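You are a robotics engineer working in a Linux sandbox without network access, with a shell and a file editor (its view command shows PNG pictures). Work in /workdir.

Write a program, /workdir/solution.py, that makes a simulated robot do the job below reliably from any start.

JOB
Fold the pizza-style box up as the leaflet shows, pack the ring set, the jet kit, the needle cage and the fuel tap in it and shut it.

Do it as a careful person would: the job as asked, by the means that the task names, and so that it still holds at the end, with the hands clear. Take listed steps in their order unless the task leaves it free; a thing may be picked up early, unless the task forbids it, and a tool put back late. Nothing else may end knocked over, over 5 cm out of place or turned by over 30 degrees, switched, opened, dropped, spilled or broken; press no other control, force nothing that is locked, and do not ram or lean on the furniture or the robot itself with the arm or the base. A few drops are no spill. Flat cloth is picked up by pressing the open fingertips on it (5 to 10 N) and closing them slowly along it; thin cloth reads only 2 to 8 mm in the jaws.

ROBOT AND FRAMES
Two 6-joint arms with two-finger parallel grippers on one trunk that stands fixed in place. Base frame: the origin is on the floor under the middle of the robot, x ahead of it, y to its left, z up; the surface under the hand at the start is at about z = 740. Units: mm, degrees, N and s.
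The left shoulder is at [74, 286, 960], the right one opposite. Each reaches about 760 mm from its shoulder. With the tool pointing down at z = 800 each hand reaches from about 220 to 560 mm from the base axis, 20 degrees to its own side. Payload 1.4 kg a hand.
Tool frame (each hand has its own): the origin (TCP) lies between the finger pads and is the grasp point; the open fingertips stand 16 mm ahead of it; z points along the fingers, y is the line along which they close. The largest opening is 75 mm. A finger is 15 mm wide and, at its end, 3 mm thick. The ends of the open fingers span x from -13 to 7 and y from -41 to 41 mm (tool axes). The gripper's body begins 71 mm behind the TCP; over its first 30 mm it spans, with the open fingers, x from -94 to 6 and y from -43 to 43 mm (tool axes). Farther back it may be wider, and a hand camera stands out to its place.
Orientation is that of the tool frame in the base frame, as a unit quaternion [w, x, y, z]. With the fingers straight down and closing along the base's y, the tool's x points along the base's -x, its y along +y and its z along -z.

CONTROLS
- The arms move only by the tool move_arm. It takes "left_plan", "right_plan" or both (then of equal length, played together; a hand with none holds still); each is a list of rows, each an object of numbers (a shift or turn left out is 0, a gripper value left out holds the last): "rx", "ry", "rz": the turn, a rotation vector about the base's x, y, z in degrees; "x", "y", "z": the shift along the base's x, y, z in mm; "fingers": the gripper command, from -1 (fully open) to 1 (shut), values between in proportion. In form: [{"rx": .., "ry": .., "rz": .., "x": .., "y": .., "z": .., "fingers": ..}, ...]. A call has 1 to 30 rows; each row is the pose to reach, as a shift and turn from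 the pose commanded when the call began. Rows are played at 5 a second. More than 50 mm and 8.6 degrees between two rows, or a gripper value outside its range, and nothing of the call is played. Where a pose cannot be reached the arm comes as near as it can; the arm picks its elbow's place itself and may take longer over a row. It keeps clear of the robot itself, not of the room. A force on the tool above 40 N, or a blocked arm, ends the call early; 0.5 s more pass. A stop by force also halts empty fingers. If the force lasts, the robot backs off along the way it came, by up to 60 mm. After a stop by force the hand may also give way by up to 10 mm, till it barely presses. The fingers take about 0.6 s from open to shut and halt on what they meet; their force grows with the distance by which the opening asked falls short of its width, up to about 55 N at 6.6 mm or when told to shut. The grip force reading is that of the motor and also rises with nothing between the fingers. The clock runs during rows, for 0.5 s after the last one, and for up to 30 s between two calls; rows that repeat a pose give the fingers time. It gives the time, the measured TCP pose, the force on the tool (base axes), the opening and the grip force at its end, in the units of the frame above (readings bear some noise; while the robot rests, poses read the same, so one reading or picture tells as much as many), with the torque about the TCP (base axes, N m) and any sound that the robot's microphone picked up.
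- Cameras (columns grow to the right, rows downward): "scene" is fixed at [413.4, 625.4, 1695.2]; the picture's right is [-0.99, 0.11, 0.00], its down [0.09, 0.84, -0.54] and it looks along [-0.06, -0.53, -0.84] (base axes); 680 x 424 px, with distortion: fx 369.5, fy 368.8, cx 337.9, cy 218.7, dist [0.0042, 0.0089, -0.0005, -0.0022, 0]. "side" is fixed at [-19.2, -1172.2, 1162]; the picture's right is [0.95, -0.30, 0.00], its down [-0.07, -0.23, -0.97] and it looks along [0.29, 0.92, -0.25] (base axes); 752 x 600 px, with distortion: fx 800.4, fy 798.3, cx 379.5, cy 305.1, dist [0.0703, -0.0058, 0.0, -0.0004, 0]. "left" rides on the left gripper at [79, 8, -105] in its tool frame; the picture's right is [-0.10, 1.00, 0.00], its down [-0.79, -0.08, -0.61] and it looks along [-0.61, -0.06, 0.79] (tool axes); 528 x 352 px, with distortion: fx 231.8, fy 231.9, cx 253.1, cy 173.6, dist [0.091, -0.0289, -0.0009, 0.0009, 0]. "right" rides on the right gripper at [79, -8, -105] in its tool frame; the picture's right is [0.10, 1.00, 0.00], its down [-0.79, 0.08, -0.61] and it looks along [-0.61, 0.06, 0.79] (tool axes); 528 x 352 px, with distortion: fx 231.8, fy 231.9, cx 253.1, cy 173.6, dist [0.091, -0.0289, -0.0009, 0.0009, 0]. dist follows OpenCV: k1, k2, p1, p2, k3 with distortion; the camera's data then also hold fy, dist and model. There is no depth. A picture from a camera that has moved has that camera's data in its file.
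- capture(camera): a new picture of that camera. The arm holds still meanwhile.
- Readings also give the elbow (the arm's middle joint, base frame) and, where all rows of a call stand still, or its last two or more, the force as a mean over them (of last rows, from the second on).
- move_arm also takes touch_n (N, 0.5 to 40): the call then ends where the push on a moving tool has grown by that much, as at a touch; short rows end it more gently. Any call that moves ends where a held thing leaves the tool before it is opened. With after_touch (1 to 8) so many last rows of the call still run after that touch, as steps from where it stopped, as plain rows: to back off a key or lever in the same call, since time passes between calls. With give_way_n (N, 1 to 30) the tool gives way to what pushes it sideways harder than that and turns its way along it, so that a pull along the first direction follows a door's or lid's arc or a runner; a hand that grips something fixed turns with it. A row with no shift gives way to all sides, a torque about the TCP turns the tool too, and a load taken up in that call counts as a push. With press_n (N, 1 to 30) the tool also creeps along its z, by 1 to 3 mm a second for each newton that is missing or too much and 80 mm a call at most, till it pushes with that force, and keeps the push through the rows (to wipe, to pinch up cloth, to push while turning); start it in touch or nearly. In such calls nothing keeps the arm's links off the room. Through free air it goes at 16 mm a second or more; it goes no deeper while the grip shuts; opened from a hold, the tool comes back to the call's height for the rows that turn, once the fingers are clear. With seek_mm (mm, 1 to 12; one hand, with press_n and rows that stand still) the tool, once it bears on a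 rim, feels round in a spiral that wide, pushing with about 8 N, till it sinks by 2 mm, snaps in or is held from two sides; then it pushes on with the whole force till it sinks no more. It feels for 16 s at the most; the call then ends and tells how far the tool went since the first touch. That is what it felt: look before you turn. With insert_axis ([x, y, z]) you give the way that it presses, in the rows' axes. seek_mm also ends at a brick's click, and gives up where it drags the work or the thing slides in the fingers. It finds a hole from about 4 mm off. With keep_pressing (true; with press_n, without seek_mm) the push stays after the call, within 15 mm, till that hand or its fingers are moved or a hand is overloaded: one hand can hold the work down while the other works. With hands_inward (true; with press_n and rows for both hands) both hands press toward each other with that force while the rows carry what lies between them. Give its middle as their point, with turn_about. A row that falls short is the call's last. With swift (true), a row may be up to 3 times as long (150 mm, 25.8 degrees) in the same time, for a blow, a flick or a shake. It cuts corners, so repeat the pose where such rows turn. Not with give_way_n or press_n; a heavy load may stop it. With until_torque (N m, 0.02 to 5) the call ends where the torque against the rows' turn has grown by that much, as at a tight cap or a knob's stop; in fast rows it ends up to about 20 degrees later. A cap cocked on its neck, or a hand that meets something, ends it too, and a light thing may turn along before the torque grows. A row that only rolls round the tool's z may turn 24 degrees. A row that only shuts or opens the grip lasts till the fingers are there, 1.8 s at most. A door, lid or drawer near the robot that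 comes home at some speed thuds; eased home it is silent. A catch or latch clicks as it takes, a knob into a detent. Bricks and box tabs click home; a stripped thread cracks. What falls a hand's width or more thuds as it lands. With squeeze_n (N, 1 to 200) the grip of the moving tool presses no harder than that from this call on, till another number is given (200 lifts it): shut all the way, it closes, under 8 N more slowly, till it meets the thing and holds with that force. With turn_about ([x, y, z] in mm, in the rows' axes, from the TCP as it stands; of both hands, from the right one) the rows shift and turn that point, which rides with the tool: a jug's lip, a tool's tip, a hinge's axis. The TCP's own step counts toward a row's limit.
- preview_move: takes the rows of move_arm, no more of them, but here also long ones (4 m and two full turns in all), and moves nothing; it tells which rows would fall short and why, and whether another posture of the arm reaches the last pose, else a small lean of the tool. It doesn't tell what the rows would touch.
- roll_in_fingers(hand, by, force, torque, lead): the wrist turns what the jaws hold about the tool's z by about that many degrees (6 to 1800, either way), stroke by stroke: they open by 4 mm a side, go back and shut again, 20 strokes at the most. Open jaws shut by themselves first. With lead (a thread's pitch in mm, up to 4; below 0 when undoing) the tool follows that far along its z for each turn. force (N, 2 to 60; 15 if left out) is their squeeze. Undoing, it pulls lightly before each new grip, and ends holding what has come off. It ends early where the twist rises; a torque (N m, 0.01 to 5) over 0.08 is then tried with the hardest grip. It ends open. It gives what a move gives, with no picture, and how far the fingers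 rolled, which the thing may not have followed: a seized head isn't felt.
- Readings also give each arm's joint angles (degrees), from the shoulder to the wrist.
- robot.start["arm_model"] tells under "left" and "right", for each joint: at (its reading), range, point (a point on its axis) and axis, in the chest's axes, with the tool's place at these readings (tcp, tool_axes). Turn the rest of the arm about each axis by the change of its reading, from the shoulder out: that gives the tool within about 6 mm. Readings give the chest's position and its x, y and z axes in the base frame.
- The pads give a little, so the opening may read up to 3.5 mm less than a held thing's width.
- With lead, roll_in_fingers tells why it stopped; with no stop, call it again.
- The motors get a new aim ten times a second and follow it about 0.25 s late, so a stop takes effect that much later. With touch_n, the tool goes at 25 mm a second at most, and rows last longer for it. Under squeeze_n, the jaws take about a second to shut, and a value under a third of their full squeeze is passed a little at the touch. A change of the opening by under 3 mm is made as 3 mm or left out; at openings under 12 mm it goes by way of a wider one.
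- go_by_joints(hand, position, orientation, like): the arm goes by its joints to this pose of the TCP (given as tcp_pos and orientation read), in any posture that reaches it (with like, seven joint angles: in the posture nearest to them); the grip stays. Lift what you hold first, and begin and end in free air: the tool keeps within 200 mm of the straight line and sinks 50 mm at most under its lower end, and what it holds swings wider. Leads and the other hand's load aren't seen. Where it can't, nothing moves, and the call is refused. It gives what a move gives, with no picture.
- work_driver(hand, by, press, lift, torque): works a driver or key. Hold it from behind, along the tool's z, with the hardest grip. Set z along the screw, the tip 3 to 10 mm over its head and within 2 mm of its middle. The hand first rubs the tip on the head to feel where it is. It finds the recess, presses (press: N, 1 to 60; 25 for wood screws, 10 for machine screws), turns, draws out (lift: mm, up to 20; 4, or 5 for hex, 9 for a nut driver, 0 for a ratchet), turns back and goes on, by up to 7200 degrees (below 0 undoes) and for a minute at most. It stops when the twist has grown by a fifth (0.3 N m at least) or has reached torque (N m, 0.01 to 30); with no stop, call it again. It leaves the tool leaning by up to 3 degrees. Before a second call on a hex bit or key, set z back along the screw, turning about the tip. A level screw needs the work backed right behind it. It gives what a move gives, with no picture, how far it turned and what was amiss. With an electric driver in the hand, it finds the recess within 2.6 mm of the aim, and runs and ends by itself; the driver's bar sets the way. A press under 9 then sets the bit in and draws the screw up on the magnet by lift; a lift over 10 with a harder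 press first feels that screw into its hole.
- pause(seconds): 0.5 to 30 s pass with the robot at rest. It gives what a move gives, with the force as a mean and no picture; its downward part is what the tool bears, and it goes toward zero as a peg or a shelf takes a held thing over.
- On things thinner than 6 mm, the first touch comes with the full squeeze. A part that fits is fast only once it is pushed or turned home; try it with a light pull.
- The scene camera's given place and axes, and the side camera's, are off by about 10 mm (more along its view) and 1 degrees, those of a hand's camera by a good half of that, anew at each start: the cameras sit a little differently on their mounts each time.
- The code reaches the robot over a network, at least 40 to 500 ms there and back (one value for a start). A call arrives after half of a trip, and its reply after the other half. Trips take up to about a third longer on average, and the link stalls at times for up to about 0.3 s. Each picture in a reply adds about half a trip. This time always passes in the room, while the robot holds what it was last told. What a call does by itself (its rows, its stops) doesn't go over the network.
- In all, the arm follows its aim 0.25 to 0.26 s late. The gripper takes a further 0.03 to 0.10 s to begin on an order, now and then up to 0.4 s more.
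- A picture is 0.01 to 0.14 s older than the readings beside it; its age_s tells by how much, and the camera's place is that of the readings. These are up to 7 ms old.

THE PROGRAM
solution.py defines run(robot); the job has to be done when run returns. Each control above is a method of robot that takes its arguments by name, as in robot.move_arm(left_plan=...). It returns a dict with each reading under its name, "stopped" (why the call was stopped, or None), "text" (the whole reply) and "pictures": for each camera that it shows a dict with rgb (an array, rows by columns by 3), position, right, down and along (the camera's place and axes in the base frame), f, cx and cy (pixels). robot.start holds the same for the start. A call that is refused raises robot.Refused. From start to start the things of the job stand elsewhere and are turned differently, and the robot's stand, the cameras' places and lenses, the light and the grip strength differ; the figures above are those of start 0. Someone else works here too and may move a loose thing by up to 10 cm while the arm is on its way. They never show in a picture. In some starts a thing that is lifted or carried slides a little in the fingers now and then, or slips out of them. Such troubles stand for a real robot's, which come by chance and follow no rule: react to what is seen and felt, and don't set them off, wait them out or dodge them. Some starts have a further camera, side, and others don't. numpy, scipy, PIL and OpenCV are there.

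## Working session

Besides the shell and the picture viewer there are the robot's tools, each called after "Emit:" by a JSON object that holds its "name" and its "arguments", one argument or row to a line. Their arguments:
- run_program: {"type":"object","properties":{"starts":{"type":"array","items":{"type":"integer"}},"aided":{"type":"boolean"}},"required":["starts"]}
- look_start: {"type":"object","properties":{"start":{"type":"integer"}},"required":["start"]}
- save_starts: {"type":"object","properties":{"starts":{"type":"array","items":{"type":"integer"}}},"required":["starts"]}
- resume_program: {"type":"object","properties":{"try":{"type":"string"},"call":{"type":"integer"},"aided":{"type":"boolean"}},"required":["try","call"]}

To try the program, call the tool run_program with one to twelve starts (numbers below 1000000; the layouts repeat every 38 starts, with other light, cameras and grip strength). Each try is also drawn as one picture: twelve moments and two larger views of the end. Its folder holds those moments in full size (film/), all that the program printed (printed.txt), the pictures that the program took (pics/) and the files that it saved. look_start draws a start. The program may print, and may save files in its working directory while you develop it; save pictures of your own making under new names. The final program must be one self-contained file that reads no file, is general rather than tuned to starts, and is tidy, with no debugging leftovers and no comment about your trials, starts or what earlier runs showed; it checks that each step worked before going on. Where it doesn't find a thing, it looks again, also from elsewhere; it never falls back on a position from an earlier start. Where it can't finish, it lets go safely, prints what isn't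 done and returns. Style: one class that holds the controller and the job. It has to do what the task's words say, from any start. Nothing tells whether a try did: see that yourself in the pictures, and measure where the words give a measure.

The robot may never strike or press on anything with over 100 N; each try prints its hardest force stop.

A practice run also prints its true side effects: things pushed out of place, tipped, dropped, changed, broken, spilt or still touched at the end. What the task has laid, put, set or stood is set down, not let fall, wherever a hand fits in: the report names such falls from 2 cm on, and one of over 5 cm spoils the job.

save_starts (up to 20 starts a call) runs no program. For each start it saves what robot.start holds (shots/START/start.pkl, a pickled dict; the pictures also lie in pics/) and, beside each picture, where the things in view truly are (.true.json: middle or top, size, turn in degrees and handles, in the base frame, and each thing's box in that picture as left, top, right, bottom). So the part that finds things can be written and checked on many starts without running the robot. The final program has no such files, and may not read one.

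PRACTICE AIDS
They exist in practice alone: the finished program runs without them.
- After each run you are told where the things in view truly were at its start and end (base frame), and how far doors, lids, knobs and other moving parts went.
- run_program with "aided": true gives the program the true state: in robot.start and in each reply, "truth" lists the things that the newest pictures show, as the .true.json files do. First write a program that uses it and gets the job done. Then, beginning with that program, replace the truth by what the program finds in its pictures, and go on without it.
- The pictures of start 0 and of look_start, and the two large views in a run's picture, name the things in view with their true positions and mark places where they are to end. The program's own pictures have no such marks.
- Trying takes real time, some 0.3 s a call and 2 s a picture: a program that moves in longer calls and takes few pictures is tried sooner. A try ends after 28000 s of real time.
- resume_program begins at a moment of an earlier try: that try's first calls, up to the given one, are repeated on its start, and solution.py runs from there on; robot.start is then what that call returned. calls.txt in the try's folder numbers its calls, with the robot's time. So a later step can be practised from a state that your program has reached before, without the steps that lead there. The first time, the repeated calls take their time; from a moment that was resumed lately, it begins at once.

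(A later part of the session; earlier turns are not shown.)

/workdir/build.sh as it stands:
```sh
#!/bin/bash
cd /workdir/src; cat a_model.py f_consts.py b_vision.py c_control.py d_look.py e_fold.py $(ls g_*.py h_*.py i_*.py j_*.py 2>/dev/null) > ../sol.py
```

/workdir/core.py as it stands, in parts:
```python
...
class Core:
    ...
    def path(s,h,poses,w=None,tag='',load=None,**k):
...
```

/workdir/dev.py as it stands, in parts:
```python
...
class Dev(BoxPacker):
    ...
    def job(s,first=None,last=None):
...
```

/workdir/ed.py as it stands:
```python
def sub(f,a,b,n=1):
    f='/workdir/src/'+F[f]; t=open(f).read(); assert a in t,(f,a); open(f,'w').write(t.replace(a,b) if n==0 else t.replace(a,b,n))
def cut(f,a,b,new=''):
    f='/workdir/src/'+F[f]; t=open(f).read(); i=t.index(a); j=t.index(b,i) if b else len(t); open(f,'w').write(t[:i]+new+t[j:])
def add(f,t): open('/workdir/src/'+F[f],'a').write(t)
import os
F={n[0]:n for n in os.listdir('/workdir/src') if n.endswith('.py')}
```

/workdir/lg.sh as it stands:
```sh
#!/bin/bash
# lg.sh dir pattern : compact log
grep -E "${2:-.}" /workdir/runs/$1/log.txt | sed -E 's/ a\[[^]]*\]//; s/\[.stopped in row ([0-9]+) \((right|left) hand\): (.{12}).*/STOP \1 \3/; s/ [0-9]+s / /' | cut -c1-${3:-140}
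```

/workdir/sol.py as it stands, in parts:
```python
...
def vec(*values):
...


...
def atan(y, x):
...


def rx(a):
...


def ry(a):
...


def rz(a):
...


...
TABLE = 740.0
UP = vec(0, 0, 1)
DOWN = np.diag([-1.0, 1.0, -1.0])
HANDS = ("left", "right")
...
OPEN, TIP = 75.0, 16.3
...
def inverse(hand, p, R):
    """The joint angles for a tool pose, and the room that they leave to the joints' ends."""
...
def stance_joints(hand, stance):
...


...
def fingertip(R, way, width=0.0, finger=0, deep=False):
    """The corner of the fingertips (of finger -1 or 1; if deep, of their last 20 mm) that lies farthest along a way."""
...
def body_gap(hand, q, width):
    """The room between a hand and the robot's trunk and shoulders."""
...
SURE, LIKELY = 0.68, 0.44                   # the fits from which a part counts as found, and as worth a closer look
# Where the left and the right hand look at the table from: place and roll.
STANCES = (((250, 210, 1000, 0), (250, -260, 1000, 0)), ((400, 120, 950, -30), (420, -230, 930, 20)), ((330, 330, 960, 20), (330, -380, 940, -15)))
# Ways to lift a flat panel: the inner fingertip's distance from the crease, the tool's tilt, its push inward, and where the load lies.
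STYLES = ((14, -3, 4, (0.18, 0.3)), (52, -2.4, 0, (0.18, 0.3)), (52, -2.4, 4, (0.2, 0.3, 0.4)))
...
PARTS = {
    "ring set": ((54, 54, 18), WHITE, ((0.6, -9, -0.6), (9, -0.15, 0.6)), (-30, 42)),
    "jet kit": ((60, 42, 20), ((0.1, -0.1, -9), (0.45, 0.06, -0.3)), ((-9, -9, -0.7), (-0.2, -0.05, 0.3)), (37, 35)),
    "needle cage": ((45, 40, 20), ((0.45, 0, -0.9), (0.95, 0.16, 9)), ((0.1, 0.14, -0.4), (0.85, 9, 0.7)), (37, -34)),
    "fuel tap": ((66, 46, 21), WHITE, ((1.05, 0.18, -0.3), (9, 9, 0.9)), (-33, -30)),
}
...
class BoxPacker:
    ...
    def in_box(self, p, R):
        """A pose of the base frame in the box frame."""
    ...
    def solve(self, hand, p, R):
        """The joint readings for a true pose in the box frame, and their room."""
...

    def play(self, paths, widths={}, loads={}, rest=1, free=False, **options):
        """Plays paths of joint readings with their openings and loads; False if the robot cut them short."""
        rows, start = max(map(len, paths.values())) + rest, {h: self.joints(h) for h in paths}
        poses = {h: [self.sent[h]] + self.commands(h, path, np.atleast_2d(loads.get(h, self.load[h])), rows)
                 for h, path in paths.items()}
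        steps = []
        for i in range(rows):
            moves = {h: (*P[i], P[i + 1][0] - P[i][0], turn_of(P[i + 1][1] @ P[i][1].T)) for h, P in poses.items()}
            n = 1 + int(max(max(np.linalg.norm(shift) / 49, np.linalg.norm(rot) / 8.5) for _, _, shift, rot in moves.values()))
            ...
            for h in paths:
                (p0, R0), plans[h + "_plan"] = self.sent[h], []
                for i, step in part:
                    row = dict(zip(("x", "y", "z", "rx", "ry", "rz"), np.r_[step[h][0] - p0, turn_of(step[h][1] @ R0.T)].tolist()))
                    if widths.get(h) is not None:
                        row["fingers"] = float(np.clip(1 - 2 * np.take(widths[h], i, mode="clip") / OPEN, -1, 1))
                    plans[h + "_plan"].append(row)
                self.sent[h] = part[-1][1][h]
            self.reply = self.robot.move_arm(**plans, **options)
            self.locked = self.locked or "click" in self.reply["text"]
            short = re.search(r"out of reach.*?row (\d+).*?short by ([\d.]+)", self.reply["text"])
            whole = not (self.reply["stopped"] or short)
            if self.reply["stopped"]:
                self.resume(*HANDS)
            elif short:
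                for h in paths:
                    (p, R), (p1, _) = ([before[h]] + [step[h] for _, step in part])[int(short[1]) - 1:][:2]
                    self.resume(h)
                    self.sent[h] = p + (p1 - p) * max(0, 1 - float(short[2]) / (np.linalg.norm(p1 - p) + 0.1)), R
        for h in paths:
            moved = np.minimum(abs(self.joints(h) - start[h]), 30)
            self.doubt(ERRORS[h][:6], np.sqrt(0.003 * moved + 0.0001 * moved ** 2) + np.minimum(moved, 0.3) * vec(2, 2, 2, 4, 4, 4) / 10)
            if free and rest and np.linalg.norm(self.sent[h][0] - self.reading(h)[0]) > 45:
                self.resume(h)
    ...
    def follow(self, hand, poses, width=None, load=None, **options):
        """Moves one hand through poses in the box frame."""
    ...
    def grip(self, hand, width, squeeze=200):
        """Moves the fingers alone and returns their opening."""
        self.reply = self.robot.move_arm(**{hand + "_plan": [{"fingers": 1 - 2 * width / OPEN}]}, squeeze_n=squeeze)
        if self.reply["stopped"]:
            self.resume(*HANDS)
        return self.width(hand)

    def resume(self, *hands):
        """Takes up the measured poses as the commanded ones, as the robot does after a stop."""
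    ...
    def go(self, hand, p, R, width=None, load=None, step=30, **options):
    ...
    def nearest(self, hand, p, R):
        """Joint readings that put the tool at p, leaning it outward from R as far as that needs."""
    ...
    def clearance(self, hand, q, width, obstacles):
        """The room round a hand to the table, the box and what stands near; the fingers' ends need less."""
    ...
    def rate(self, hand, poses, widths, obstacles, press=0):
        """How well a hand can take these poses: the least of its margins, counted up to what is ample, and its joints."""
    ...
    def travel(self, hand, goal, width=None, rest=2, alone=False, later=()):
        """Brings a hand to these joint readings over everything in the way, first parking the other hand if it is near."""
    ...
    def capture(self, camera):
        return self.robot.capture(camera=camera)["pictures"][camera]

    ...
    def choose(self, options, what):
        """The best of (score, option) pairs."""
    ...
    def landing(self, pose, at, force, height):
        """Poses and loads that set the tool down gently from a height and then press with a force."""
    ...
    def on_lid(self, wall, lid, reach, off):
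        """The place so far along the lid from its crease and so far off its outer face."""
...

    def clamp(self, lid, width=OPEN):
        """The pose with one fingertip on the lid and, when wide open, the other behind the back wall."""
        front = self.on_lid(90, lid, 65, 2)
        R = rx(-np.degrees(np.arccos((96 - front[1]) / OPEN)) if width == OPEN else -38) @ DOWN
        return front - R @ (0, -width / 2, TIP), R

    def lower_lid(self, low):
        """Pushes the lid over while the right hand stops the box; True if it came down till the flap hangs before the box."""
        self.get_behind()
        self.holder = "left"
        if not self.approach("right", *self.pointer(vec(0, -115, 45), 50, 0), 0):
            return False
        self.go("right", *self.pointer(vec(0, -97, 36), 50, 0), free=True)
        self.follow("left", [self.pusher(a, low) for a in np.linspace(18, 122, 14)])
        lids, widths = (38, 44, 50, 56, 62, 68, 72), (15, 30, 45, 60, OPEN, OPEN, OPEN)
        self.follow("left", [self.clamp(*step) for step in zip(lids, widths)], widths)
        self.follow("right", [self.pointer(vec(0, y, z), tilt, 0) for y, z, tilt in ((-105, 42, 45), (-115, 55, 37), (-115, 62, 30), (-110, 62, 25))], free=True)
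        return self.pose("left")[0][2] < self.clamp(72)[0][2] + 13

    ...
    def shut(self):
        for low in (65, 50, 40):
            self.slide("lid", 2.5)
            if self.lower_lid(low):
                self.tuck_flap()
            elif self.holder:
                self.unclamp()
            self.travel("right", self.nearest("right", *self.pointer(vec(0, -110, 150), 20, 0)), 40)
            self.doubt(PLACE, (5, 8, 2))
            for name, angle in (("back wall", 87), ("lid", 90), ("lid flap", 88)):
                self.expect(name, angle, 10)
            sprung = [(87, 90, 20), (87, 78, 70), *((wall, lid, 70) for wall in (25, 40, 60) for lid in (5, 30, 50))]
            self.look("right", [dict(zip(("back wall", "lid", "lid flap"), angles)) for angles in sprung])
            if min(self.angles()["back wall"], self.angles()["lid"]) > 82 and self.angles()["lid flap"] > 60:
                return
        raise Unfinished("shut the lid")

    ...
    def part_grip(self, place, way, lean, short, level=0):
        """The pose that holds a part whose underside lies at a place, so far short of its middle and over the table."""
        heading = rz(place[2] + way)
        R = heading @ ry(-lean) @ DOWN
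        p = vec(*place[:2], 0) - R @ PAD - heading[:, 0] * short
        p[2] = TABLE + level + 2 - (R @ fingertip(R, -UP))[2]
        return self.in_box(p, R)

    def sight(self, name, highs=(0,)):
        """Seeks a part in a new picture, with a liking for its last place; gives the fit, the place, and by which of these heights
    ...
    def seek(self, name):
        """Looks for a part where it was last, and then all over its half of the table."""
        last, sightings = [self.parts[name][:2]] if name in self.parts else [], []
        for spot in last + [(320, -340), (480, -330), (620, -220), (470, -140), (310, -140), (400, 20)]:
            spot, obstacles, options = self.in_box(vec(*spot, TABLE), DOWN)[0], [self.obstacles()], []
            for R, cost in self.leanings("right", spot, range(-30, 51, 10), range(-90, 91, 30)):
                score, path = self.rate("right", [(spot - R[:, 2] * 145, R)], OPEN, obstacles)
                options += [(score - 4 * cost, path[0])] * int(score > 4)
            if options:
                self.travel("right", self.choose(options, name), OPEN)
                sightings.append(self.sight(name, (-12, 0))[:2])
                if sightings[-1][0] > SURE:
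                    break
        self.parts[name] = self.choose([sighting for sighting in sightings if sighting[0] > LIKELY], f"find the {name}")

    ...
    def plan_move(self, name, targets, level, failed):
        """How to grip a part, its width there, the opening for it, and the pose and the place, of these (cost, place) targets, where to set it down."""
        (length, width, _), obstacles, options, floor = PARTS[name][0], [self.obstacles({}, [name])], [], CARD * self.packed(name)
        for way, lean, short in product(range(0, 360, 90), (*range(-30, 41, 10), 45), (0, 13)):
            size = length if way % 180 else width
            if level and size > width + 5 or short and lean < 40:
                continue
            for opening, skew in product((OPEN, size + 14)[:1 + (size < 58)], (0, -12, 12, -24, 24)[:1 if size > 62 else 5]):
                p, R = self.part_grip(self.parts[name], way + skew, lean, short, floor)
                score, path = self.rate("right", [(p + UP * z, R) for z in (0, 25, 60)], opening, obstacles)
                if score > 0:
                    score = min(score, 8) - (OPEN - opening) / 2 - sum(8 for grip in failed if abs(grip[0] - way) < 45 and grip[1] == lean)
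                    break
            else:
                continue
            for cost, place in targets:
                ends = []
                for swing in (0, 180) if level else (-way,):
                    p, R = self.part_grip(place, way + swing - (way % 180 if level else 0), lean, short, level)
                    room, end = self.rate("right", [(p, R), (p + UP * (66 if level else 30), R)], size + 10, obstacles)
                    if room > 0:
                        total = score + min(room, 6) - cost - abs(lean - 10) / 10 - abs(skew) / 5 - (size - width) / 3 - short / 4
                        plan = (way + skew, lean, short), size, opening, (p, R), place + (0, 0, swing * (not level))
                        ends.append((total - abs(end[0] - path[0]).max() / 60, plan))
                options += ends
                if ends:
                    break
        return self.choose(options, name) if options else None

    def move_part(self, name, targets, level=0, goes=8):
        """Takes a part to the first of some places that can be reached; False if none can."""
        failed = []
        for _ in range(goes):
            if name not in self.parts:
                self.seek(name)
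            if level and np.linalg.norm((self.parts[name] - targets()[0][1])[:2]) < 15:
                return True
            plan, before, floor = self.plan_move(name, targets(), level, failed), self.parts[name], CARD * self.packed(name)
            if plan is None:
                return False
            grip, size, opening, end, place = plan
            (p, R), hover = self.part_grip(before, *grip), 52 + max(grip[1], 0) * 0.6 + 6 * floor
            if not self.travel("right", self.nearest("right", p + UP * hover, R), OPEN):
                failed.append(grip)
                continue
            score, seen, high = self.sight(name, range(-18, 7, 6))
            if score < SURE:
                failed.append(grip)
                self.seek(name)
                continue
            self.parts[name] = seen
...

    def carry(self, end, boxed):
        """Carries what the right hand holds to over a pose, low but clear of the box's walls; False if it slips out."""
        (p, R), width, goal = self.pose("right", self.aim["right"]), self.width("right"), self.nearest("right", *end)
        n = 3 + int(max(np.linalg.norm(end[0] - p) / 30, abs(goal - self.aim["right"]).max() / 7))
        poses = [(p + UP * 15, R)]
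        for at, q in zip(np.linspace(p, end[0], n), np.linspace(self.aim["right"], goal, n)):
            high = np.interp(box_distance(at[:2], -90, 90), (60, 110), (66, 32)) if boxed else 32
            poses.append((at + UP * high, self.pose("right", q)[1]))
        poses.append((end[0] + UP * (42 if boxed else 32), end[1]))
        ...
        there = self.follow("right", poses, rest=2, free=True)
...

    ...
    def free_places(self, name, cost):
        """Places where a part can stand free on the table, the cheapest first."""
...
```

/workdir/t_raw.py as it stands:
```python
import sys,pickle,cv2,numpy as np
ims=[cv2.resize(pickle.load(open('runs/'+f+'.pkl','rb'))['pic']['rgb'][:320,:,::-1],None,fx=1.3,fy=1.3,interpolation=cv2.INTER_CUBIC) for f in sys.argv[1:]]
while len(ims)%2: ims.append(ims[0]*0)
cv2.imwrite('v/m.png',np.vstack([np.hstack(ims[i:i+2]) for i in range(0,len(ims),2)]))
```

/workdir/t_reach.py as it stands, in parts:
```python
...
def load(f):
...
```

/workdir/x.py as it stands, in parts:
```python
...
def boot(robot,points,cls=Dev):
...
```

```bash
cd /workdir; cat > /tmp/e.py <<'E'
from ed import *
sub('c','''            self.reply = self.robot.move_arm(**plans, **options)
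            self.locked = self.locked or "click" in self.reply["text"]
''','''            self.send(**plans, **options)
''')
sub('c','''            if self.reply["stopped"]:
                self.resume(*HANDS)
            elif short:
''','''            if short and not self.reply["stopped"]:
''')
sub('c','''        self.reply = self.robot.move_arm(**{hand + "_plan": [{"fingers": 1 - 2 * width / OPEN}]}, squeeze_n=squeeze)
        if self.reply["stopped"]:
            self.resume(*HANDS)
''','''        self.send(**{hand + "_plan": [{"fingers": 1 - 2 * width / OPEN}]}, squeeze_n=squeeze)
''')
sub('c','''    def play(self, paths''','''    def listen(self, reply):
        """Notes the click of the front wall's tabs, with whatever reply it comes."""
        self.locked = self.locked or "click" in reply["text"]
        return reply

    def send(self, **arguments):
        self.reply = self.listen(self.robot.move_arm(**arguments))
        if self.reply["stopped"]:
            self.resume(*HANDS)

    def play(self, paths''')
sub('d','self.robot.capture(camera=camera)["pictures"]','self.listen(self.robot.capture(camera=camera))["pictures"]')
sub('f','''STANCES = (((250, 210, 1000, 0), (250, -260, 1000, 0)), ((400, 120, 950, -30), (420, -230, 930, 20)), ((330, 330, 960, 20), (330, -380, 940, -15)))''',
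'''STANCES = (((250, 210, 1000, 0), (250, -260, 1000, 0)), ((400, 120, 950, -30), (420, -230, 930, 20)),
           ((330, 330, 960, 20), (330, -380, 940, -15)), ((200, 180, 980, -20), (195, -420, 980, -10)))''')
sub('i','[(320, -340), (480, -330), (620, -220), (470, -140), (310, -140), (400, 20)]','[(320, -340), (240, -430), (480, -380), (620, -220), (470, -140), (310, -140), (230, -150), (400, 20)]')
sub('i','''            if plan is None:
                return False
''','''            if plan is None:
                if self.draw_near(name):
                    continue
                return False
''')
sub('i','''    def carry(self''','''    def draw_near(self, name):
        """Draws a part that lies far out toward the shoulder, with the shut fingertips on its top; False if that is no help."""
        arm, obstacles, options = self.parts[name][:2] - (60, -300), [self.obstacles({}, [name])], []
        heading = rz(atan(arm[1], arm[0]))

        def stroke(lean, short):
            R = heading @ ry(-lean) @ DOWN
            p = vec(*self.parts[name][:2], TABLE + PARTS[name][0][2]) - R @ fingertip(R, -UP)
            return [self.in_box(p - heading[:, 0] * s, R) for s in short + np.arange(0, 81, 10)]

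        for way in product((30, 40, 45, 50), (0, 6, 12)):
            score = self.rate("right", stroke(*way)[::4], 0, obstacles)[0]
            options += [(min(score, 6) - way[0] / 10 - way[1] / 3, way)] * int(score > 0)
        if np.linalg.norm(arm) < 580 or not options:
            return False
        way = self.choose(options, name)
        p, R = stroke(*way)[0]
        self.travel("right", self.nearest("right", p + UP * 70, R), OPEN)
        score, seen, _ = self.sight(name, (-12, 0))
        if score < SURE:
            self.seek(name)
            return True
        self.parts[name] = seen
        self.grip("right", 0)
        poses, tip = stroke(*way), fingertip(R, -UP)
        self.go("right", poses[0][0] + UP * 22, R, free=True)
        down, loads = self.landing(poses[0], tip, 7, 22)
        self.follow("right", down + poses, load=loads)
        self.follow("right", [(poses[-1][0] + UP * z, R) for z in (0, 15, 40)], load=np.zeros(6), free=True)
        self.parts[name] = seen - 80 * heading[:, 0]
        self.seek(name)
        return True

    def carry(self''')
cut('h','    def clamp(self','    def lower_lid','''    def clamp(self, lid, width=OPEN, behind=0):
        """The pose with one fingertip on the lid and, when wide open, the other so far behind the back wall."""
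        front = self.on_lid(90, lid, 65 - behind, 2)
        R = rx(-np.degrees(np.arccos((96 + behind - front[1]) / OPEN)) if width == OPEN else -38) @ DOWN
        return front - R @ (0, -width / 2, TIP), R

''')
sub('h','def lower_lid(self, low):','def lower_lid(self, low, behind):')
sub('h','''        lids, widths = (38, 44, 50, 56, 62, 68, 72), (15, 30, 45, 60, OPEN, OPEN, OPEN)
        self.follow("left", [self.clamp(*step) for step in zip(lids, widths)], widths)
''','''        lids, widths = (38, 44, 50, 55, 60, 64, 68, 70, 72), (20, 40, 60, *[OPEN] * 6)
        steps = zip(lids, widths, behind * vec(0, 0.4, 0.8, 1, 1, 1, 0.8, 0.4, 0))
        self.follow("left", [self.clamp(*step) for step in steps], widths)
''')
sub('h','for low in (65, 50, 40):','for low, behind in ((65, 10), (55, 18), (45, 18)):')
sub('h','self.lower_lid(low):','self.lower_lid(low, behind):')
E
python3 /tmp/e.py 2>&1 || PYTHONPATH=. python3 /tmp/e.py; ./build.sh; python3 - <<'E'
from t_reach import *
s,d=load('079_start74/look387')
for l,w,b in zip((38, 44, 50, 55, 60, 64, 68, 70, 72), (20, 40, 60, *[OPEN] * 6),10*vec(0, 0.4, 0.8, 1, 1, 1, 0.8, 0.4, 0)):
    p,R=s.clamp(l,w,b); print(l,p+R@(0,-w/2,TIP),p+R@(0,w/2,TIP),s.solve('left',p,R)[1].round())
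for l,w in zip((38, 44, 50, 56, 62, 68, 72), (15, 30, 45, 60, OPEN, OPEN, OPEN)):
    p,R=s.clamp(l,w); print(l,p+R@(0,-w/2,TIP),p+R@(0,w/2,TIP))
for h in HANDS: print(inverse(h,vec(*STANCES[3][HANDS.index(h)][:3]),rz(STANCES[3][HANDS.index(h)][3])@DOWN), body_gap(h,stance_joints(h,STANCES[3]),OPEN))
E
```

```text
38 [  0.   54.3 103.8] [ 0.  70.1 91.5] 32.0
44 [ 0.  51.7 96.7] [ 0.  83.3 72.1] 32.0
50 [ 0.  50.2 89.7] [ 0.  97.5 52.8] 33.0
55 [ 0.  48.6 84.8] [  0.  106.   36.6] 33.0
60 [ 0.  45.7 80.9] [  0.  106.   36.3] 33.0
64 [ 0.  43.7 77.7] [  0.  106.   35.9] 32.0
68 [ 0.  40.1 75. ] [  0.  104.   35.8] 32.0
70 [ 0.  35.5 74.6] [  0.  100.   36.3] 32.0
72 [ 0.  30.9 73.8] [ 0.  96.  36.6] 32.0
38 [  0.   54.3 103.8] [ 0.  66.2 94.5]
44 [ 0.  49.  99.6] [ 0.  72.6 81.1]
50 [ 0.  44.1 94.9] [ 0.  79.5 67.2]
56 [ 0.  39.7 89.6] [ 0.  87.  52.7]
62 [ 0.  35.9 84. ] [ 0.  96.  39.2]
68 [ 0.  32.6 78. ] [ 0.  96.  37.9]
72 [ 0.  30.9 73.8] [ 0.  96.  36.6]
(array([ 36.6, -10. , 113.7,  76.3,  90. ,  16.6]), np.float64(11.700803973494786)) 56.921722069254585
(array([-35.5, -11.5, 114.9,  76.6,  90. , -25.5]), np.float64(11.406814498939696)) 44.58578569076914
```

```bash
cd /workdir; grep -h "MARK pack_parts" runs/079_start7[14]/log.txt | cut -c1-40; cat > solution.py <<'E'
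import sys; sys.path.insert(0,'/workdir')
from x import *
def run(robot):
    s,f=boot(robot,['079_start85/lift_lid','079_start74/pack_parts','079_start71/pack_parts'],cls=Dev)
    s.job('pack_parts' if 'lift' in f else 'shut')
E
ls runs | tail -3
```

```text
MARK pack_parts call 379 802s 18:05:50 [
MARK pack_parts call 383 810s 18:06:19 [
079_start85
079_start89
079_start92
```

Emit:
{"name": "resume_program", "arguments": {
  "try": "079_start85",
  "call": 316,
  "aided": true
}}

```text
start 85: the program ran to its end; ended at 722 s after 6 calls; force stops 2, the hardest at 40 N; side effects: none; picture: runs/080_start85/film.png
truly, at the start (base frame, mm): pizza-style box middle [423.0, 249.0, 741.0], turned -7.0 degrees; ring set middle [669.0, -12.0, 749.0], turned -102.0 degrees; pizza-style box inside top [424.0, 251.0, 743.0], turned -7.0 degrees; jet kit middle [315.0, 2.0, 750.0], turned 118.0 degrees; needle cage middle [575.0, -56.0, 750.0], turned -133.0 degrees; fuel tap middle [427.0, -9.0, 750.0], turned -110.0 degrees; pizza-style box left side middle [313.0, 263.0, 741.0], turned to 0.0 degrees (shut 90.0, open 0.0); pizza-style box left front ear middle [299.0, 147.0, 741.0], turned to -0.0 degrees (shut 90.0, open 0.0); pizza-style box front wall middle [409.0, 134.0, 741.0], turned to -0.0 degrees (shut 90.0, open 0.0); pizza-style box left back ear middle [327.0, 378.0, 741.0], turned to 0.0 degrees (shut 90.0, open 0.0); pizza-style box wall top middle [406.0, 106.0, 741.0], turned to -0.0 degrees (shut 90.0, open 0.0); pizza-style box back wall middle [438.0, 365.0, 741.0], turned to -0.0 degrees (shut 90.0, open 0.0); pizza-style box inner wall middle [402.0, 79.0, 741.0], turned to 0.0 degrees (shut 90.0, open 0.0); pizza-style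 box right side middle [534.0, 236.0, 741.0], turned to 0.0 degrees (shut 90.0, open 0.0); pizza-style box right front ear middle [519.0, 119.0, 741.0], turned to -0.0 degrees (shut 90.0, open 0.0); pizza-style box right back ear middle [548.0, 351.0, 741.0], turned to 0.0 degrees (shut 90.0, open 0.0)
truly, at the end (base frame, mm): pizza-style box middle [361.0, 16.0, 741.0], turned -6.0 degrees; ring set middle [669.0, -12.0, 749.0], turned -102.0 degrees; pizza-style box inside top [362.0, 17.0, 743.0], turned -6.0 degrees; jet kit middle [644.0, -305.0, 750.0], turned 0.0 degrees; needle cage middle [583.0, -275.0, 750.0], turned -177.0 degrees; fuel tap middle [594.0, -202.0, 750.0], turned -169.0 degrees; pizza-style box lid flap middle [389.0, 283.0, 890.0], turned to 65.9 degrees (shut 90.0, open 0.0); pizza-style box left lid wing middle [299.0, 217.0, 836.0], turned to 87.8 degrees (shut 90.0, open 0.0); pizza-style box lid middle [382.0, 218.0, 819.0], turned to 4.0 degrees (shut 90.0, open 0.0); pizza-style box right lid wing middle [464.0, 201.0, 836.0], turned to 85.8 degrees (shut 90.0, open 0.0); pizza-style box left back ear middle [311.0, 109.0, 766.0], turned to 90.5 degrees (shut 90.0, open 0.0); pizza-style box back wall middle [373.0, 128.0, 755.0], turned to 32.3 degrees (shut 90.0, open 0.0); pizza-style box wall top middle [352.0, -72.0, 791.0], turned to 89.7 degrees (shut 90.0, open 0.0); pizza-style box front wall middle [352.0, -76.0, 766.0], turned to 89.4 degrees (shut 90.0, open 0.0); pizza-style box left front ear middle [295.0, -66.0, 766.0], turned to 89.6 degrees (shut 90.0, open 0.0); pizza-style box inner wall middle [353.0, -69.0, 766.0], turned to 89.5 degrees (shut 90.0, open 0.0)
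truly, parts that move: pizza-style box left side turns from 90 (shut) to 0 (open) degrees: 0 at the start, 0 to 138.3 on the way, 89.2 at the end; pizza-style box left front ear turns from 90 (shut) to 0 (open) degrees: -0 at the start, -7.3 to 142.5 on the way, 89.6 at the end; pizza-style box front wall turns from 90 (shut) to 0 (open) degrees: -0 at the start, -0.2 to 92.7 on the way, 89.4 at the end; pizza-style box left back ear turns from 90 (shut) to 0 (open) degrees: 0 at the start, -7.2 to 165.4 on the way, 90.5 at the end; pizza-style box wall top turns from 90 (shut) to 0 (open) degrees: -0 at the start, -0.1 to 91.5 on the way, 89.7 at the end; pizza-style box back wall turns from 90 (shut) to 0 (open) degrees: -0 at the start, -0.9 to 90.5 on the way, 32.3 at the end; pizza-style box inner wall turns from 90 (shut) to 0 (open) degrees: 0 at the start, 0 to 123.9 on the way, 89.5 at the end; pizza-style box right side turns from 90 (shut) to 0 (open) degrees: 0 at the start, 0 to 134.4 on the way, 89.3 at the end
```

Emit:
{"name": "resume_program", "arguments": {
  "try": "079_start74",
  "call": 383,
  "aided": true
}}

```text
start 74: the program ran to its end; ended at 850 s after 21 calls; force stops 2, the hardest at 40 N; side effects: none; picture: runs/081_start74/film.png
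truly, at the start (base frame, mm): pizza-style box middle [416.0, 170.0, 741.0], turned -25.0 degrees; ring set middle [491.0, -210.0, 749.0], turned -138.0 degrees; pizza-style box inside top [417.0, 171.0, 743.0], turned -25.0 degrees; jet kit middle [544.0, -69.0, 750.0], turned -16.0 degrees; needle cage middle [309.0, -179.0, 750.0], turned -165.0 degrees; fuel tap middle [599.0, -275.0, 750.0], turned 119.0 degrees; pizza-style box left front ear middle [266.0, 110.0, 741.0], turned to -0.0 degrees (shut 90.0, open 0.0); pizza-style box wall top middle [355.0, 39.0, 741.0], turned to -0.0 degrees (shut 90.0, open 0.0); pizza-style box inner wall middle [344.0, 14.0, 741.0], turned to 0.0 degrees (shut 90.0, open 0.0); pizza-style box front wall middle [367.0, 64.0, 741.0], turned to -0.0 degrees (shut 90.0, open 0.0); pizza-style box left side middle [316.0, 217.0, 741.0], turned to 0.0 degrees (shut 90.0, open 0.0); pizza-style box right front ear middle [467.0, 16.0, 741.0], turned to -0.0 degrees (shut 90.0, open 0.0); pizza-style box right side middle [517.0, 123.0, 741.0], turned to 0.0 degrees (shut 90.0, open 0.0); pizza-style box left back ear middle [365.0, 322.0, 741.0], turned to 0.0 degrees (shut 90.0, open 0.0); pizza-style box back wall middle [465.0, 275.0, 741.0], turned to -0.0 degrees (shut 90.0, open 0.0); pizza-style box right back ear middle [566.0, 228.0, 741.0], turned to 0.0 degrees (shut 90.0, open 0.0)
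truly, at the end (base frame, mm): pizza-style box middle [387.0, 5.0, 741.0], turned -9.0 degrees; ring set middle [366.0, 53.0, 752.0], turned -98.0 degrees; pizza-style box inside top [387.0, 7.0, 743.0], turned -9.0 degrees; jet kit middle [433.0, 34.0, 753.0], turned 80.0 degrees; needle cage middle [419.0, -36.0, 753.0], turned -100.0 degrees; fuel tap middle [350.0, -15.0, 753.0], turned 80.0 degrees; pizza-style box left back ear middle [343.0, 102.0, 766.0], turned to 89.5 degrees (shut 90.0, open 0.0); pizza-style box back wall middle [402.0, 97.0, 766.0], turned to 87.4 degrees (shut 90.0, open 0.0); pizza-style box wall top middle [373.0, -82.0, 791.0], turned to 89.1 degrees (shut 90.0, open 0.0); pizza-style box front wall middle [372.0, -86.0, 766.0], turned to 89.4 degrees (shut 90.0, open 0.0); pizza-style box left front ear middle [316.0, -73.0, 766.0], turned to 89.6 degrees (shut 90.0, open 0.0); pizza-style box inner wall middle [373.0, -79.0, 766.0], turned to 90.1 degrees (shut 90.0, open 0.0); pizza-style box lid flap middle [374.0, -74.0, 773.0], turned to 87.8 degrees (shut 90.0, open 0.0); pizza-style box right front ear middle [429.0, -91.0, 766.0], turned to 89.6 degrees (shut 90.0, open 0.0); pizza-style box right back ear middle [460.0, 83.0, 766.0], turned to 89.4 degrees (shut 90.0, open 0.0); pizza-style box left lid wing middle [306.0, 22.0, 773.0], turned to 87.8 degrees (shut 90.0, open 0.0)
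truly, parts that move: pizza-style box left front ear turns from 90 (shut) to 0 (open) degrees: -0 at the start, -4.3 to 142.4 on the way, 89.6 at the end; pizza-style box wall top turns from 90 (shut) to 0 (open) degrees: -0 at the start, -0 to 91.2 on the way, 89.1 at the end; pizza-style box inner wall turns from 90 (shut) to 0 (open) degrees: 0 at the start, 0 to 124.2 on the way, 90.1 at the end; pizza-style box front wall turns from 90 (shut) to 0 (open) degrees: -0 at the start, -0.2 to 94.4 on the way, 89.4 at the end; pizza-style box left side turns from 90 (shut) to 0 (open) degrees: 0 at the start, 0 to 136.8 on the way, 89.6 at the end; pizza-style box right front ear turns from 90 (shut) to 0 (open) degrees: -0 at the start, -0.8 to 142.4 on the way, 89.6 at the end; pizza-style box right side turns from 90 (shut) to 0 (open) degrees: 0 at the start, 0 to 133 on the way, 89.5 at the end; pizza-style box left back ear turns from 90 (shut) to 0 (open) degrees: 0 at the start, -4.3 to 165.2 on the way, 89.5 at the end
```

```bash
cd /workdir; ./lg.sh 081_start74 "lower|tuck|END" 130; cat > /tmp/t.py <<'E'
from t_reach import *
s,d=load('079_start85/look320'); name='ring set'
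arm=s.parts[name][:2]-(60,-300); heading=rz(atan(arm[1],arm[0])); ob=s.obstacles({},[name])
for lean in (40,45,50,55):
  for short in (0,12):
    R=heading@ry(-lean)@DOWN; p=vec(*s.parts[name][:2],TABLE+18)-R@fingertip(R,-UP)
    out=[]
    for t in (0,40,80):
        P=s.in_box(p-heading[:,0]*(short+t),R); q,room=s.solve('right',*P); out+=[round(room),round(s.clearance('right',q,0,ob))]
    print(lean,short,out,q.round())
E
PYTHONPATH=. python3 /tmp/t.py; tail -12 runs/080_start85/log.txt | cut -c1-150
```

```text
388 lower_lid r:[3 -108 50] e[3 2 3] F[-4 -3 4] w0/39 D7 | 387 7 -9
389 lower_lid l:[-4 72 126] e[-4 2 5] F[0 2 -2] w0/36 D12 | BW=90 LID=27
390 lower_lid l:[-2 72 74] e[-2 0 5] F[-2 2 -2] w75/0 D12 | RBE=90 LID=68
391 lower_lid r:[1 -113 79] e[1 4 2] F[-6 -3 0] w0/39 D6 |
392 tuck_flap r:[-2 -86 78] e[-2 3 1] F[-6 -6 0] w0/39 D17 | 388 5 -10 LID=64 FL=93
393 tuck_flap r:[-2 -77 78] e[-3 7 2] F[-6 -6 0] w0/39 D16 | FL=106
394 tuck_flap l:[-3 73 64] e[-3 4 1] F[-1 4 13] w75/1 D44 | BW=86 LID=82 FL=116
395 tuck_flap r:[-2 -131 101] e[-2 -4 1] F[4 2 -1] w0/38 D5 | RBE=92 BW=89 LID=93 FL=94
396 tuck_flap l:[-4 71 51] e[-4 4 -4] F[-5 5 12] w75/0 D37 | RBE=90 FL=95
397 tuck_flap r:[-4 -74 96] e[-4 2 0] F[-5 -4 1] w0/39 D6 |
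398 tuck_flap r:[-3 -82 59] e[-3 -7 -9] F[1 2 16] w0/38 D60 |
400 tuck_flap r:[3 -133 130] e[3 2 2] F[4 2 0] w0/38 D9 | FL=88
END ok
FAIL pack_parts reach the ring set
317 714s travel l:[-131 176 258] e[0 1 0] a[-1 -1 0] F[5 0 3] w0/41 D2 |
318 716s travel r:[-80 -288 261] e[5 -3 5] a[0 0 0] F[3 3 2] w0/40 D9 | BW=32
320 look l 0.78 d [-2. -2. 2.] boxerr [12. -6. -1.] |
320 look r 0.79 d [-0. 1. 4.] boxerr [13. -5. -0.] |
320 look l 0.76 d [-7. -3. 2.] boxerr [11. -5. -1.] |
320 look r 0.80 d [-2. 3. 4.] boxerr [14. -5. -0.] |
FAIL pack_parts reach the ring set
END FAIL pack_parts
321 720s travel l:[-121 377 193] e[-4 -1 2] a[0 0 2] F[3 2 2] w0/41 D6 |
322 722s travel r:[-32 -418 192] e[-5 -1 2] a[0 2 -1] F[1 -1 3] w0/39 D10 |
MARK retire call 322 722s 18:46:14 [361. 16. -6.] LS=89 RS=89 LFE=90 RFE=90 LBE=90 RBE=90 FW=89 WT=90 IW=90 BW=32 LID=4 LW=88 RW=86 FL=66Traceback (most recent call last):
  File "/tmp/t.py", line 1, in <module>
    from t_reach import *
  File "/workdir/t_reach.py", line 1, in <module>
    from dev import *
  File "/workdir/dev.py", line 1, in <module>
    from sol import *
  File "/workdir/sol.py", line 10, in <module>
    import cv2
ModuleNotFoundError: No module named 'cv2'
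```

```bash
cd /workdir; python3 - < /tmp/t.py
```

```text
40 0 [-29, 34, 6, 30, 18, 4] [25. 60. 69. 13. 89. -1.]
40 12 [-17, 34, 10, 22, 21, -3] [25. 57. 74. 10. 89. -1.]
45 0 [-7, 29, 13, 21, 22, -3] [25. 57. 77.  2. 89. -1.]
45 12 [3, 29, 16, 11, 25, -3] [25. 55. 82. -0. 89. -1.]
50 0 [6, 16, 18, 16, 26, -3] [25. 55. 85. -8. 89. -1.]
50 12 [10, 16, 20, 6, 28, -3] [ 25.  53.  89. -11.  89.  -1.]
55 0 [12, 3, 21, 3, 29, -3] [ 25.  54.  91. -19.  89.  -1.]
55 12 [15, 3, 24, 3, 31, -3] [ 25.  53.  95. -21.  89.  -1.]
```

```bash
cd /workdir; python3 - <<'E'
from ed import *
sub('i','def stroke(lean, short):','def stroke(lean, short, length):')
sub('i','short + np.arange(0, 81, 10)]','short + np.linspace(0, length, 9)]')
sub('i','product((30, 40, 45, 50), (0, 6, 12)):','product((30, 40, 45, 50), (0, 6, 12), (35, 50, 65)):')
sub('i','- way[0] / 10 - way[1] / 3, way)','+ way @ vec(-0.1, -0.3, 0.1), way)')
sub('i','seen - 80 * heading[:, 0]','seen - way[2] * heading[:, 0]')
E
./build.sh
```

```text
(no output)
```

Emit:
{"name": "resume_program", "arguments": {
  "try": "079_start85",
  "call": 316,
  "aided": true
}}

```text
start 85: the program ran to its end; ended at 960 s after 134 calls; force stops 2, the hardest at 40 N; side effects: none; picture: runs/082_start85/film.png
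truly, at the start (base frame, mm): pizza-style box middle [423.0, 249.0, 741.0], turned -7.0 degrees; ring set middle [669.0, -12.0, 749.0], turned -102.0 degrees; pizza-style box inside top [424.0, 251.0, 743.0], turned -7.0 degrees; jet kit middle [315.0, 2.0, 750.0], turned 118.0 degrees; needle cage middle [575.0, -56.0, 750.0], turned -133.0 degrees; fuel tap middle [427.0, -9.0, 750.0], turned -110.0 degrees; pizza-style box left side middle [313.0, 263.0, 741.0], turned to 0.0 degrees (shut 90.0, open 0.0); pizza-style box left front ear middle [299.0, 147.0, 741.0], turned to -0.0 degrees (shut 90.0, open 0.0); pizza-style box front wall middle [409.0, 134.0, 741.0], turned to -0.0 degrees (shut 90.0, open 0.0); pizza-style box left back ear middle [327.0, 378.0, 741.0], turned to 0.0 degrees (shut 90.0, open 0.0); pizza-style box wall top middle [406.0, 106.0, 741.0], turned to -0.0 degrees (shut 90.0, open 0.0); pizza-style box back wall middle [438.0, 365.0, 741.0], turned to -0.0 degrees (shut 90.0, open 0.0); pizza-style box inner wall middle [402.0, 79.0, 741.0], turned to 0.0 degrees (shut 90.0, open 0.0); pizza-style box right side middle [534.0, 236.0, 741.0], turned to 0.0 degrees (shut 90.0, open 0.0); pizza-style box right front ear middle [519.0, 119.0, 741.0], turned to -0.0 degrees (shut 90.0, open 0.0); pizza-style box right back ear middle [548.0, 351.0, 741.0], turned to 0.0 degrees (shut 90.0, open 0.0)
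truly, at the end (base frame, mm): pizza-style box middle [361.0, 16.0, 741.0], turned -6.0 degrees; ring set middle [675.0, -13.0, 749.0], turned -98.0 degrees; pizza-style box inside top [362.0, 17.0, 743.0], turned -6.0 degrees; jet kit middle [644.0, -305.0, 750.0], turned 0.0 degrees; needle cage middle [583.0, -275.0, 750.0], turned -177.0 degrees; fuel tap middle [594.0, -202.0, 750.0], turned -169.0 degrees; pizza-style box lid flap middle [389.0, 283.0, 890.0], turned to 65.9 degrees (shut 90.0, open 0.0); pizza-style box left lid wing middle [299.0, 217.0, 836.0], turned to 87.8 degrees (shut 90.0, open 0.0); pizza-style box lid middle [382.0, 218.0, 819.0], turned to 4.0 degrees (shut 90.0, open 0.0); pizza-style box right lid wing middle [464.0, 201.0, 836.0], turned to 85.8 degrees (shut 90.0, open 0.0); pizza-style box left back ear middle [311.0, 109.0, 766.0], turned to 90.5 degrees (shut 90.0, open 0.0); pizza-style box back wall middle [373.0, 128.0, 755.0], turned to 32.3 degrees (shut 90.0, open 0.0); pizza-style box wall top middle [352.0, -72.0, 791.0], turned to 89.7 degrees (shut 90.0, open 0.0); pizza-style box front wall middle [352.0, -76.0, 766.0], turned to 89.4 degrees (shut 90.0, open 0.0); pizza-style box inner wall middle [353.0, -69.0, 766.0], turned to 89.5 degrees (shut 90.0, open 0.0); pizza-style box right back ear middle [429.0, 97.0, 766.0], turned to 90.1 degrees (shut 90.0, open 0.0)
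truly, parts that move: pizza-style box left side turns from 90 (shut) to 0 (open) degrees: 0 at the start, 0 to 89.2 on the way, 89.2 at the end; pizza-style box left front ear turns from 90 (shut) to 0 (open) degrees: -0 at the start, -0 to -0 on the way, -0 at the end; pizza-style box front wall turns from 90 (shut) to 0 (open) degrees: -0 at the start, -0 to 89.4 on the way, 89.4 at the end; pizza-style box left back ear turns from 90 (shut) to 0 (open) degrees: 0 at the start, 0 to 90.5 on the way, 90.5 at the end; pizza-style box wall top turns from 90 (shut) to 0 (open) degrees: -0 at the start, -0 to 89.7 on the way, 89.7 at the end; pizza-style box back wall turns from 90 (shut) to 0 (open) degrees: -0 at the start, -0 to 32.3 on the way, 32.3 at the end; pizza-style box inner wall turns from 90 (shut) to 0 (open) degrees: 0 at the start, 0 to 89.5 on the way, 89.5 at the end; pizza-style box right side turns from 90 (shut) to 0 (open) degrees: 0 at the start, 0 to 89.3 on the way, 89.3 at the end
```

```bash
cd /workdir; ./lg.sh 082_start85 . 150 | head -40;  ./lg.sh 082_start85 "lower|END|FAIL|MARK" 150
```

```text
start 19:09:38
FROM 079_start85/lift_lid 709.4 709.2
choose ring set 7 5.5 50 0 50
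317 travel r:[308 -8 106] e[2 -5 3] F[-11 -7 0] w75/0 D10 | BW=32
sight ring set 0.7567599609375 [686.2 -22.1 77. ] 0
320 draw_near r:[309 5 64] e[1 5 9] F[1 0 3] w0/37 D12 |
321 draw_near r:[257 -34 12] e[-8 -9 -21] F[3 2 5] w0/37 D53 |
322 draw_near r:[268 -25 76] e[3 1 3] F[0 -1 -3] w0/36 D22 |
choose ring set 21 8.0 25 53 56 43 89 -1
323 travel r:[208 -59 121] e[-2 -2 -4] F[-2 -1 -4] w75/0 D25 |
sight ring set 0.9087357247710987 [683.4 -22.8 77. ] 0
choose find the ring set 1 0.9 683 -23 77
choose ring set 7 5.0 50 0 50
325 travel r:[302 -4 96] e[-3 -3 -7] F[-13 -8 2] w75/0 D9 |
sight ring set 0.8848632621765137 [687.5 -21.2 78.5] 0
328 draw_near r:[305 -4 43] e[-4 -5 -12] F[-11 -7 2] w0/39 D8 |
329 draw_near r:[257 -29 13] e[-9 -5 -20] F[8 4 4] w0/39 D54 |
330 draw_near r:[268 -23 79] e[2 2 6] F[-2 0 -3] w0/39 D18 |
choose ring set 21 8.0 25 54 55 43 89 -1
331 travel r:[210 -57 124] e[-1 0 -1] F[-1 -1 -4] w75/0 D22 |
sight ring set 0.9030698794044401 [683.2 -22.3 77. ] 0
choose find the ring set 1 0.9 683 -22 77
choose ring set 7 5.0 50 0 50
333 travel r:[305 -1 104] e[0 -1 1] F[-15 -7 1] w75/0 D9 |
sight ring set 0.7933972525804398 [689.1 -20.1 78.5] 0
336 draw_near r:[307 -1 48] e[-3 -3 -7] F[-12 -8 1] w0/36 D8 |
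337 draw_near r:[259 -31 13] e[-8 -8 -20] F[6 4 4] w0/37 D54 |
338 draw_near r:[270 -23 78] e[3 1 4] F[-1 -2 -3] w0/37 D19 |
choose ring set 21 8.0 25 54 54 44 89 -1
339 travel r:[212 -55 124] e[0 0 -1] F[-1 0 -4] w74/0 D22 |
sight ring set 0.9021438039338319 [685.5 -22.3 78.5] 0
choose find the ring set 1 0.9 685 -22 78
choose ring set 5 3.7 50 0 50
341 travel r:[308 -1 105] e[1 0 2] F[-8 -4 2] w74/0 D11 |
sight ring set 0.6997254294913491 [686. -23. 77.] 0
344 draw_near r:[302 -2 45] e[-6 0 -10] F[1 1 3] w0/41 D9 |
345 draw_near r:[259 -33 14] e[-1 1 -1] F[1 -1 0] w0/0 D0 | STOP 20 the force on
346 draw_near r:[265 -25 75] e[0 1 2] F[-2 -2 -3] w0/0 D24 |
choose ring set 21 8.0 25 53 56 43 89 -1
347 travel r:[209 -62 121] e[0 -3 -5] F[0 1 -3] w75/0 D25 |
FAIL pack_parts pick up the ring set
FAIL pack_parts pick up the ring set
END FAIL pack_parts
MARK retire call 450 19:14:50 [361. 16. -6.] LS=89 RS=89 LFE=90 RFE=90 LBE=90 RBE=90 FW=89 WT=90 IW=90 BW=32 LID=4 LW=88 RW=86 FL=66
```

```bash
cd /workdir; grep -n "def slide" -A48 src/e_fold.py; python3 t_raw.py 082_start85/look318 082_start85/look324
```

```text
191:    def slide(self, station, slack=1, goes=5):
192-        """Slides and turns the box to a station by one of its raised sides."""
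193-        self.stage, goal = station, self.station(station)
194-
195-        def carried(pose, share):
196-            miss = (goal - self.state[PLACE]) * share
197-            return rz(miss[2]) @ pose[0] + self.box()[1].T @ vec(*miss[:2], 0), rz(miss[2]) @ pose[1]
198-
199-        for _ in range(goes):
200-            if np.linalg.norm((goal - self.state[PLACE]) / (12, 18, 5)) < slack:
201-                return
202-            options = []
203-            for name in (n for n in SIDES if self.angles()[n] > 55):
204-                a = self.angles()[name]
205-                obstacles = [self.obstacles({}, [n for n in NAMES if name in lineage(n)]), self.obstacles(dict.fromkeys(CREASES, 0))]
206-                for hand, tilt, *grip in product(HANDS, (0, 22), (-1, 1), (-30, -15, 0, 15, 30), (-50, -25, 0, 25, 50)):
207-                    pose = self.edge_grip(name, *grip, a + tilt / 3, np.clip(a - 90, -10, 0) + tilt)
208-                    for share in (1, 0.6, 0.3):
209-                        score, path = self.rate(hand, [pose, carried(pose, share)], 30, obstacles)
210-                        if score > 2 and abs(path[1] - path[0]).max() < 120:
211-                            cost = abs(grip[1]) / 8 + abs(grip[2] - 25) / 30 + abs(path[0] - self.aim[hand]).max() / 30 + tilt
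212-                            options.append((score + 30 * share - cost, (hand, name, grip, tilt, share, path)))
213-                        if score > 2 or len(path) < 2:
214-                            break
215-            hand, name, grip, tilt, share, path = self.choose(options, "move the box")
216-            self.let_go()
217-            self.make_room(hand, path)
218-            if self.take_wall(hand, name, grip, tilt):
219-                p, R = self.pose(hand)
220-                end = carried((p + UP * 3, R), share)
221-                self.follow(hand, [(p + UP * 3, R)] + self.line((p + UP * 3, R), end, 20) + [(end[0] - UP * 3, end[1])], free=True)
222-                (p1, R1), (origin, axes) = self.pose(hand), self.box()
223-                swing = turn_of(R1 @ R.T)[2]
224-                self.state[PLACE] += (*(axes @ (p1 - rz(swing) @ p))[:2], swing)
225-            p, R = self.pose(hand)
226-            self.grip(hand, 30)
227-            self.follow(hand, [(p + UP * z, R) for z in (15, 35, 55)], free=True)
228-            self.doubt(PLACE, (6, 6, 3))
229-            self.doubt(ANGLE[name], 0 if self.locked else 4)
230-            self.look(hand)
231-        raise Unfinished("move the box to where it can be folded")
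232-
233-    def straddle(self, name, flip, lean, along, start, end, tilt, style):
234-        """The poses, openings and angles by which one finger folds a panel while the other stands on the card inside its crease."""
235-        middle, axis, out, up = crease(name, self.angles())
236-        strip, length, _ = STRADDLE[name]
237-
238-        def edge(a, reach=length):
239-            b = 0.2 * a
```

View /workdir/v/m.png

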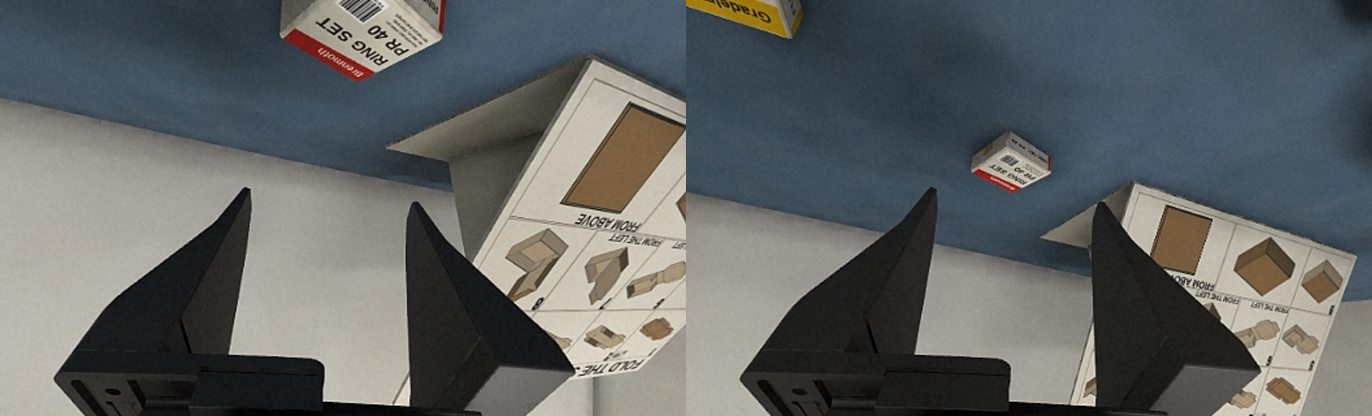

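```bash
cd /workdir; python3 - <<'E'
from ed import *
cut('i','    def draw_near(self','    def carry(self','')
sub('i','''                if self.draw_near(name):
                    continue
''','')
sub('i','p[2] = TABLE + level + 2 - (R','p[2] = TABLE + level + np.interp(lean, (45, 53), (2, 11)) - (R')
sub('i','(*range(-30, 41, 10), 45), (0, 13)):','(*range(-30, 41, 10), 45, 49, 53), (0, 13)):')
E
./build.sh; cat > /tmp/t.py <<'E'
from t_reach import *
import os; os.chdir('/tmp')
s,d=load('079_start85/look320'); name='ring set'; ob=s.obstacles({},[name])
for way in (270,0):
 for lean in (45,49,53):
  for skew in (12,24) if way else (-12,-24):
    p,R=s.part_grip(s.parts[name],way+skew,lean,13); q,room=s.solve('right',p,R); print(way,lean,skew,round(room),round(s.clearance('right',q,OPEN,ob)))
cost=lambda places: np.linalg.norm(places - s.state[:2] - (0, -260), axis=1) / 30
for dx in (0,10,20):
    s.parts[name][0]=683+dx; print(dx,(s.plan_move(name,s.free_places(name,cost),0,[]) or [None])[::4])
E
python3 - < /tmp/t.py
```

```text
270 45 12 -12 13
270 45 24 1 13
270 49 12 2 7
270 49 24 7 7
270 53 12 7 1
270 53 24 11 1
0 45 -12 -38 -13
0 45 -24 -17 2
0 49 -12 -27 -12
0 49 -24 -2 -2
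0 53 -12 -17 -19
0 53 -24 5 -5
0 ((294, 49, 13), array([ 370. , -250. , -260.8]))
10 ((294, 49, 13), array([ 370. , -250. , -260.8]))
20 ((294, 53, 13), array([ 370. , -250. , -260.8]))
```

```bash
cd /workdir; python3 - <<'E'
from ed import *
sub('i','(45, 53), (2, 11))','(45, 53), (2, 13))')
E
./build.sh
```

```text
(no output)
```

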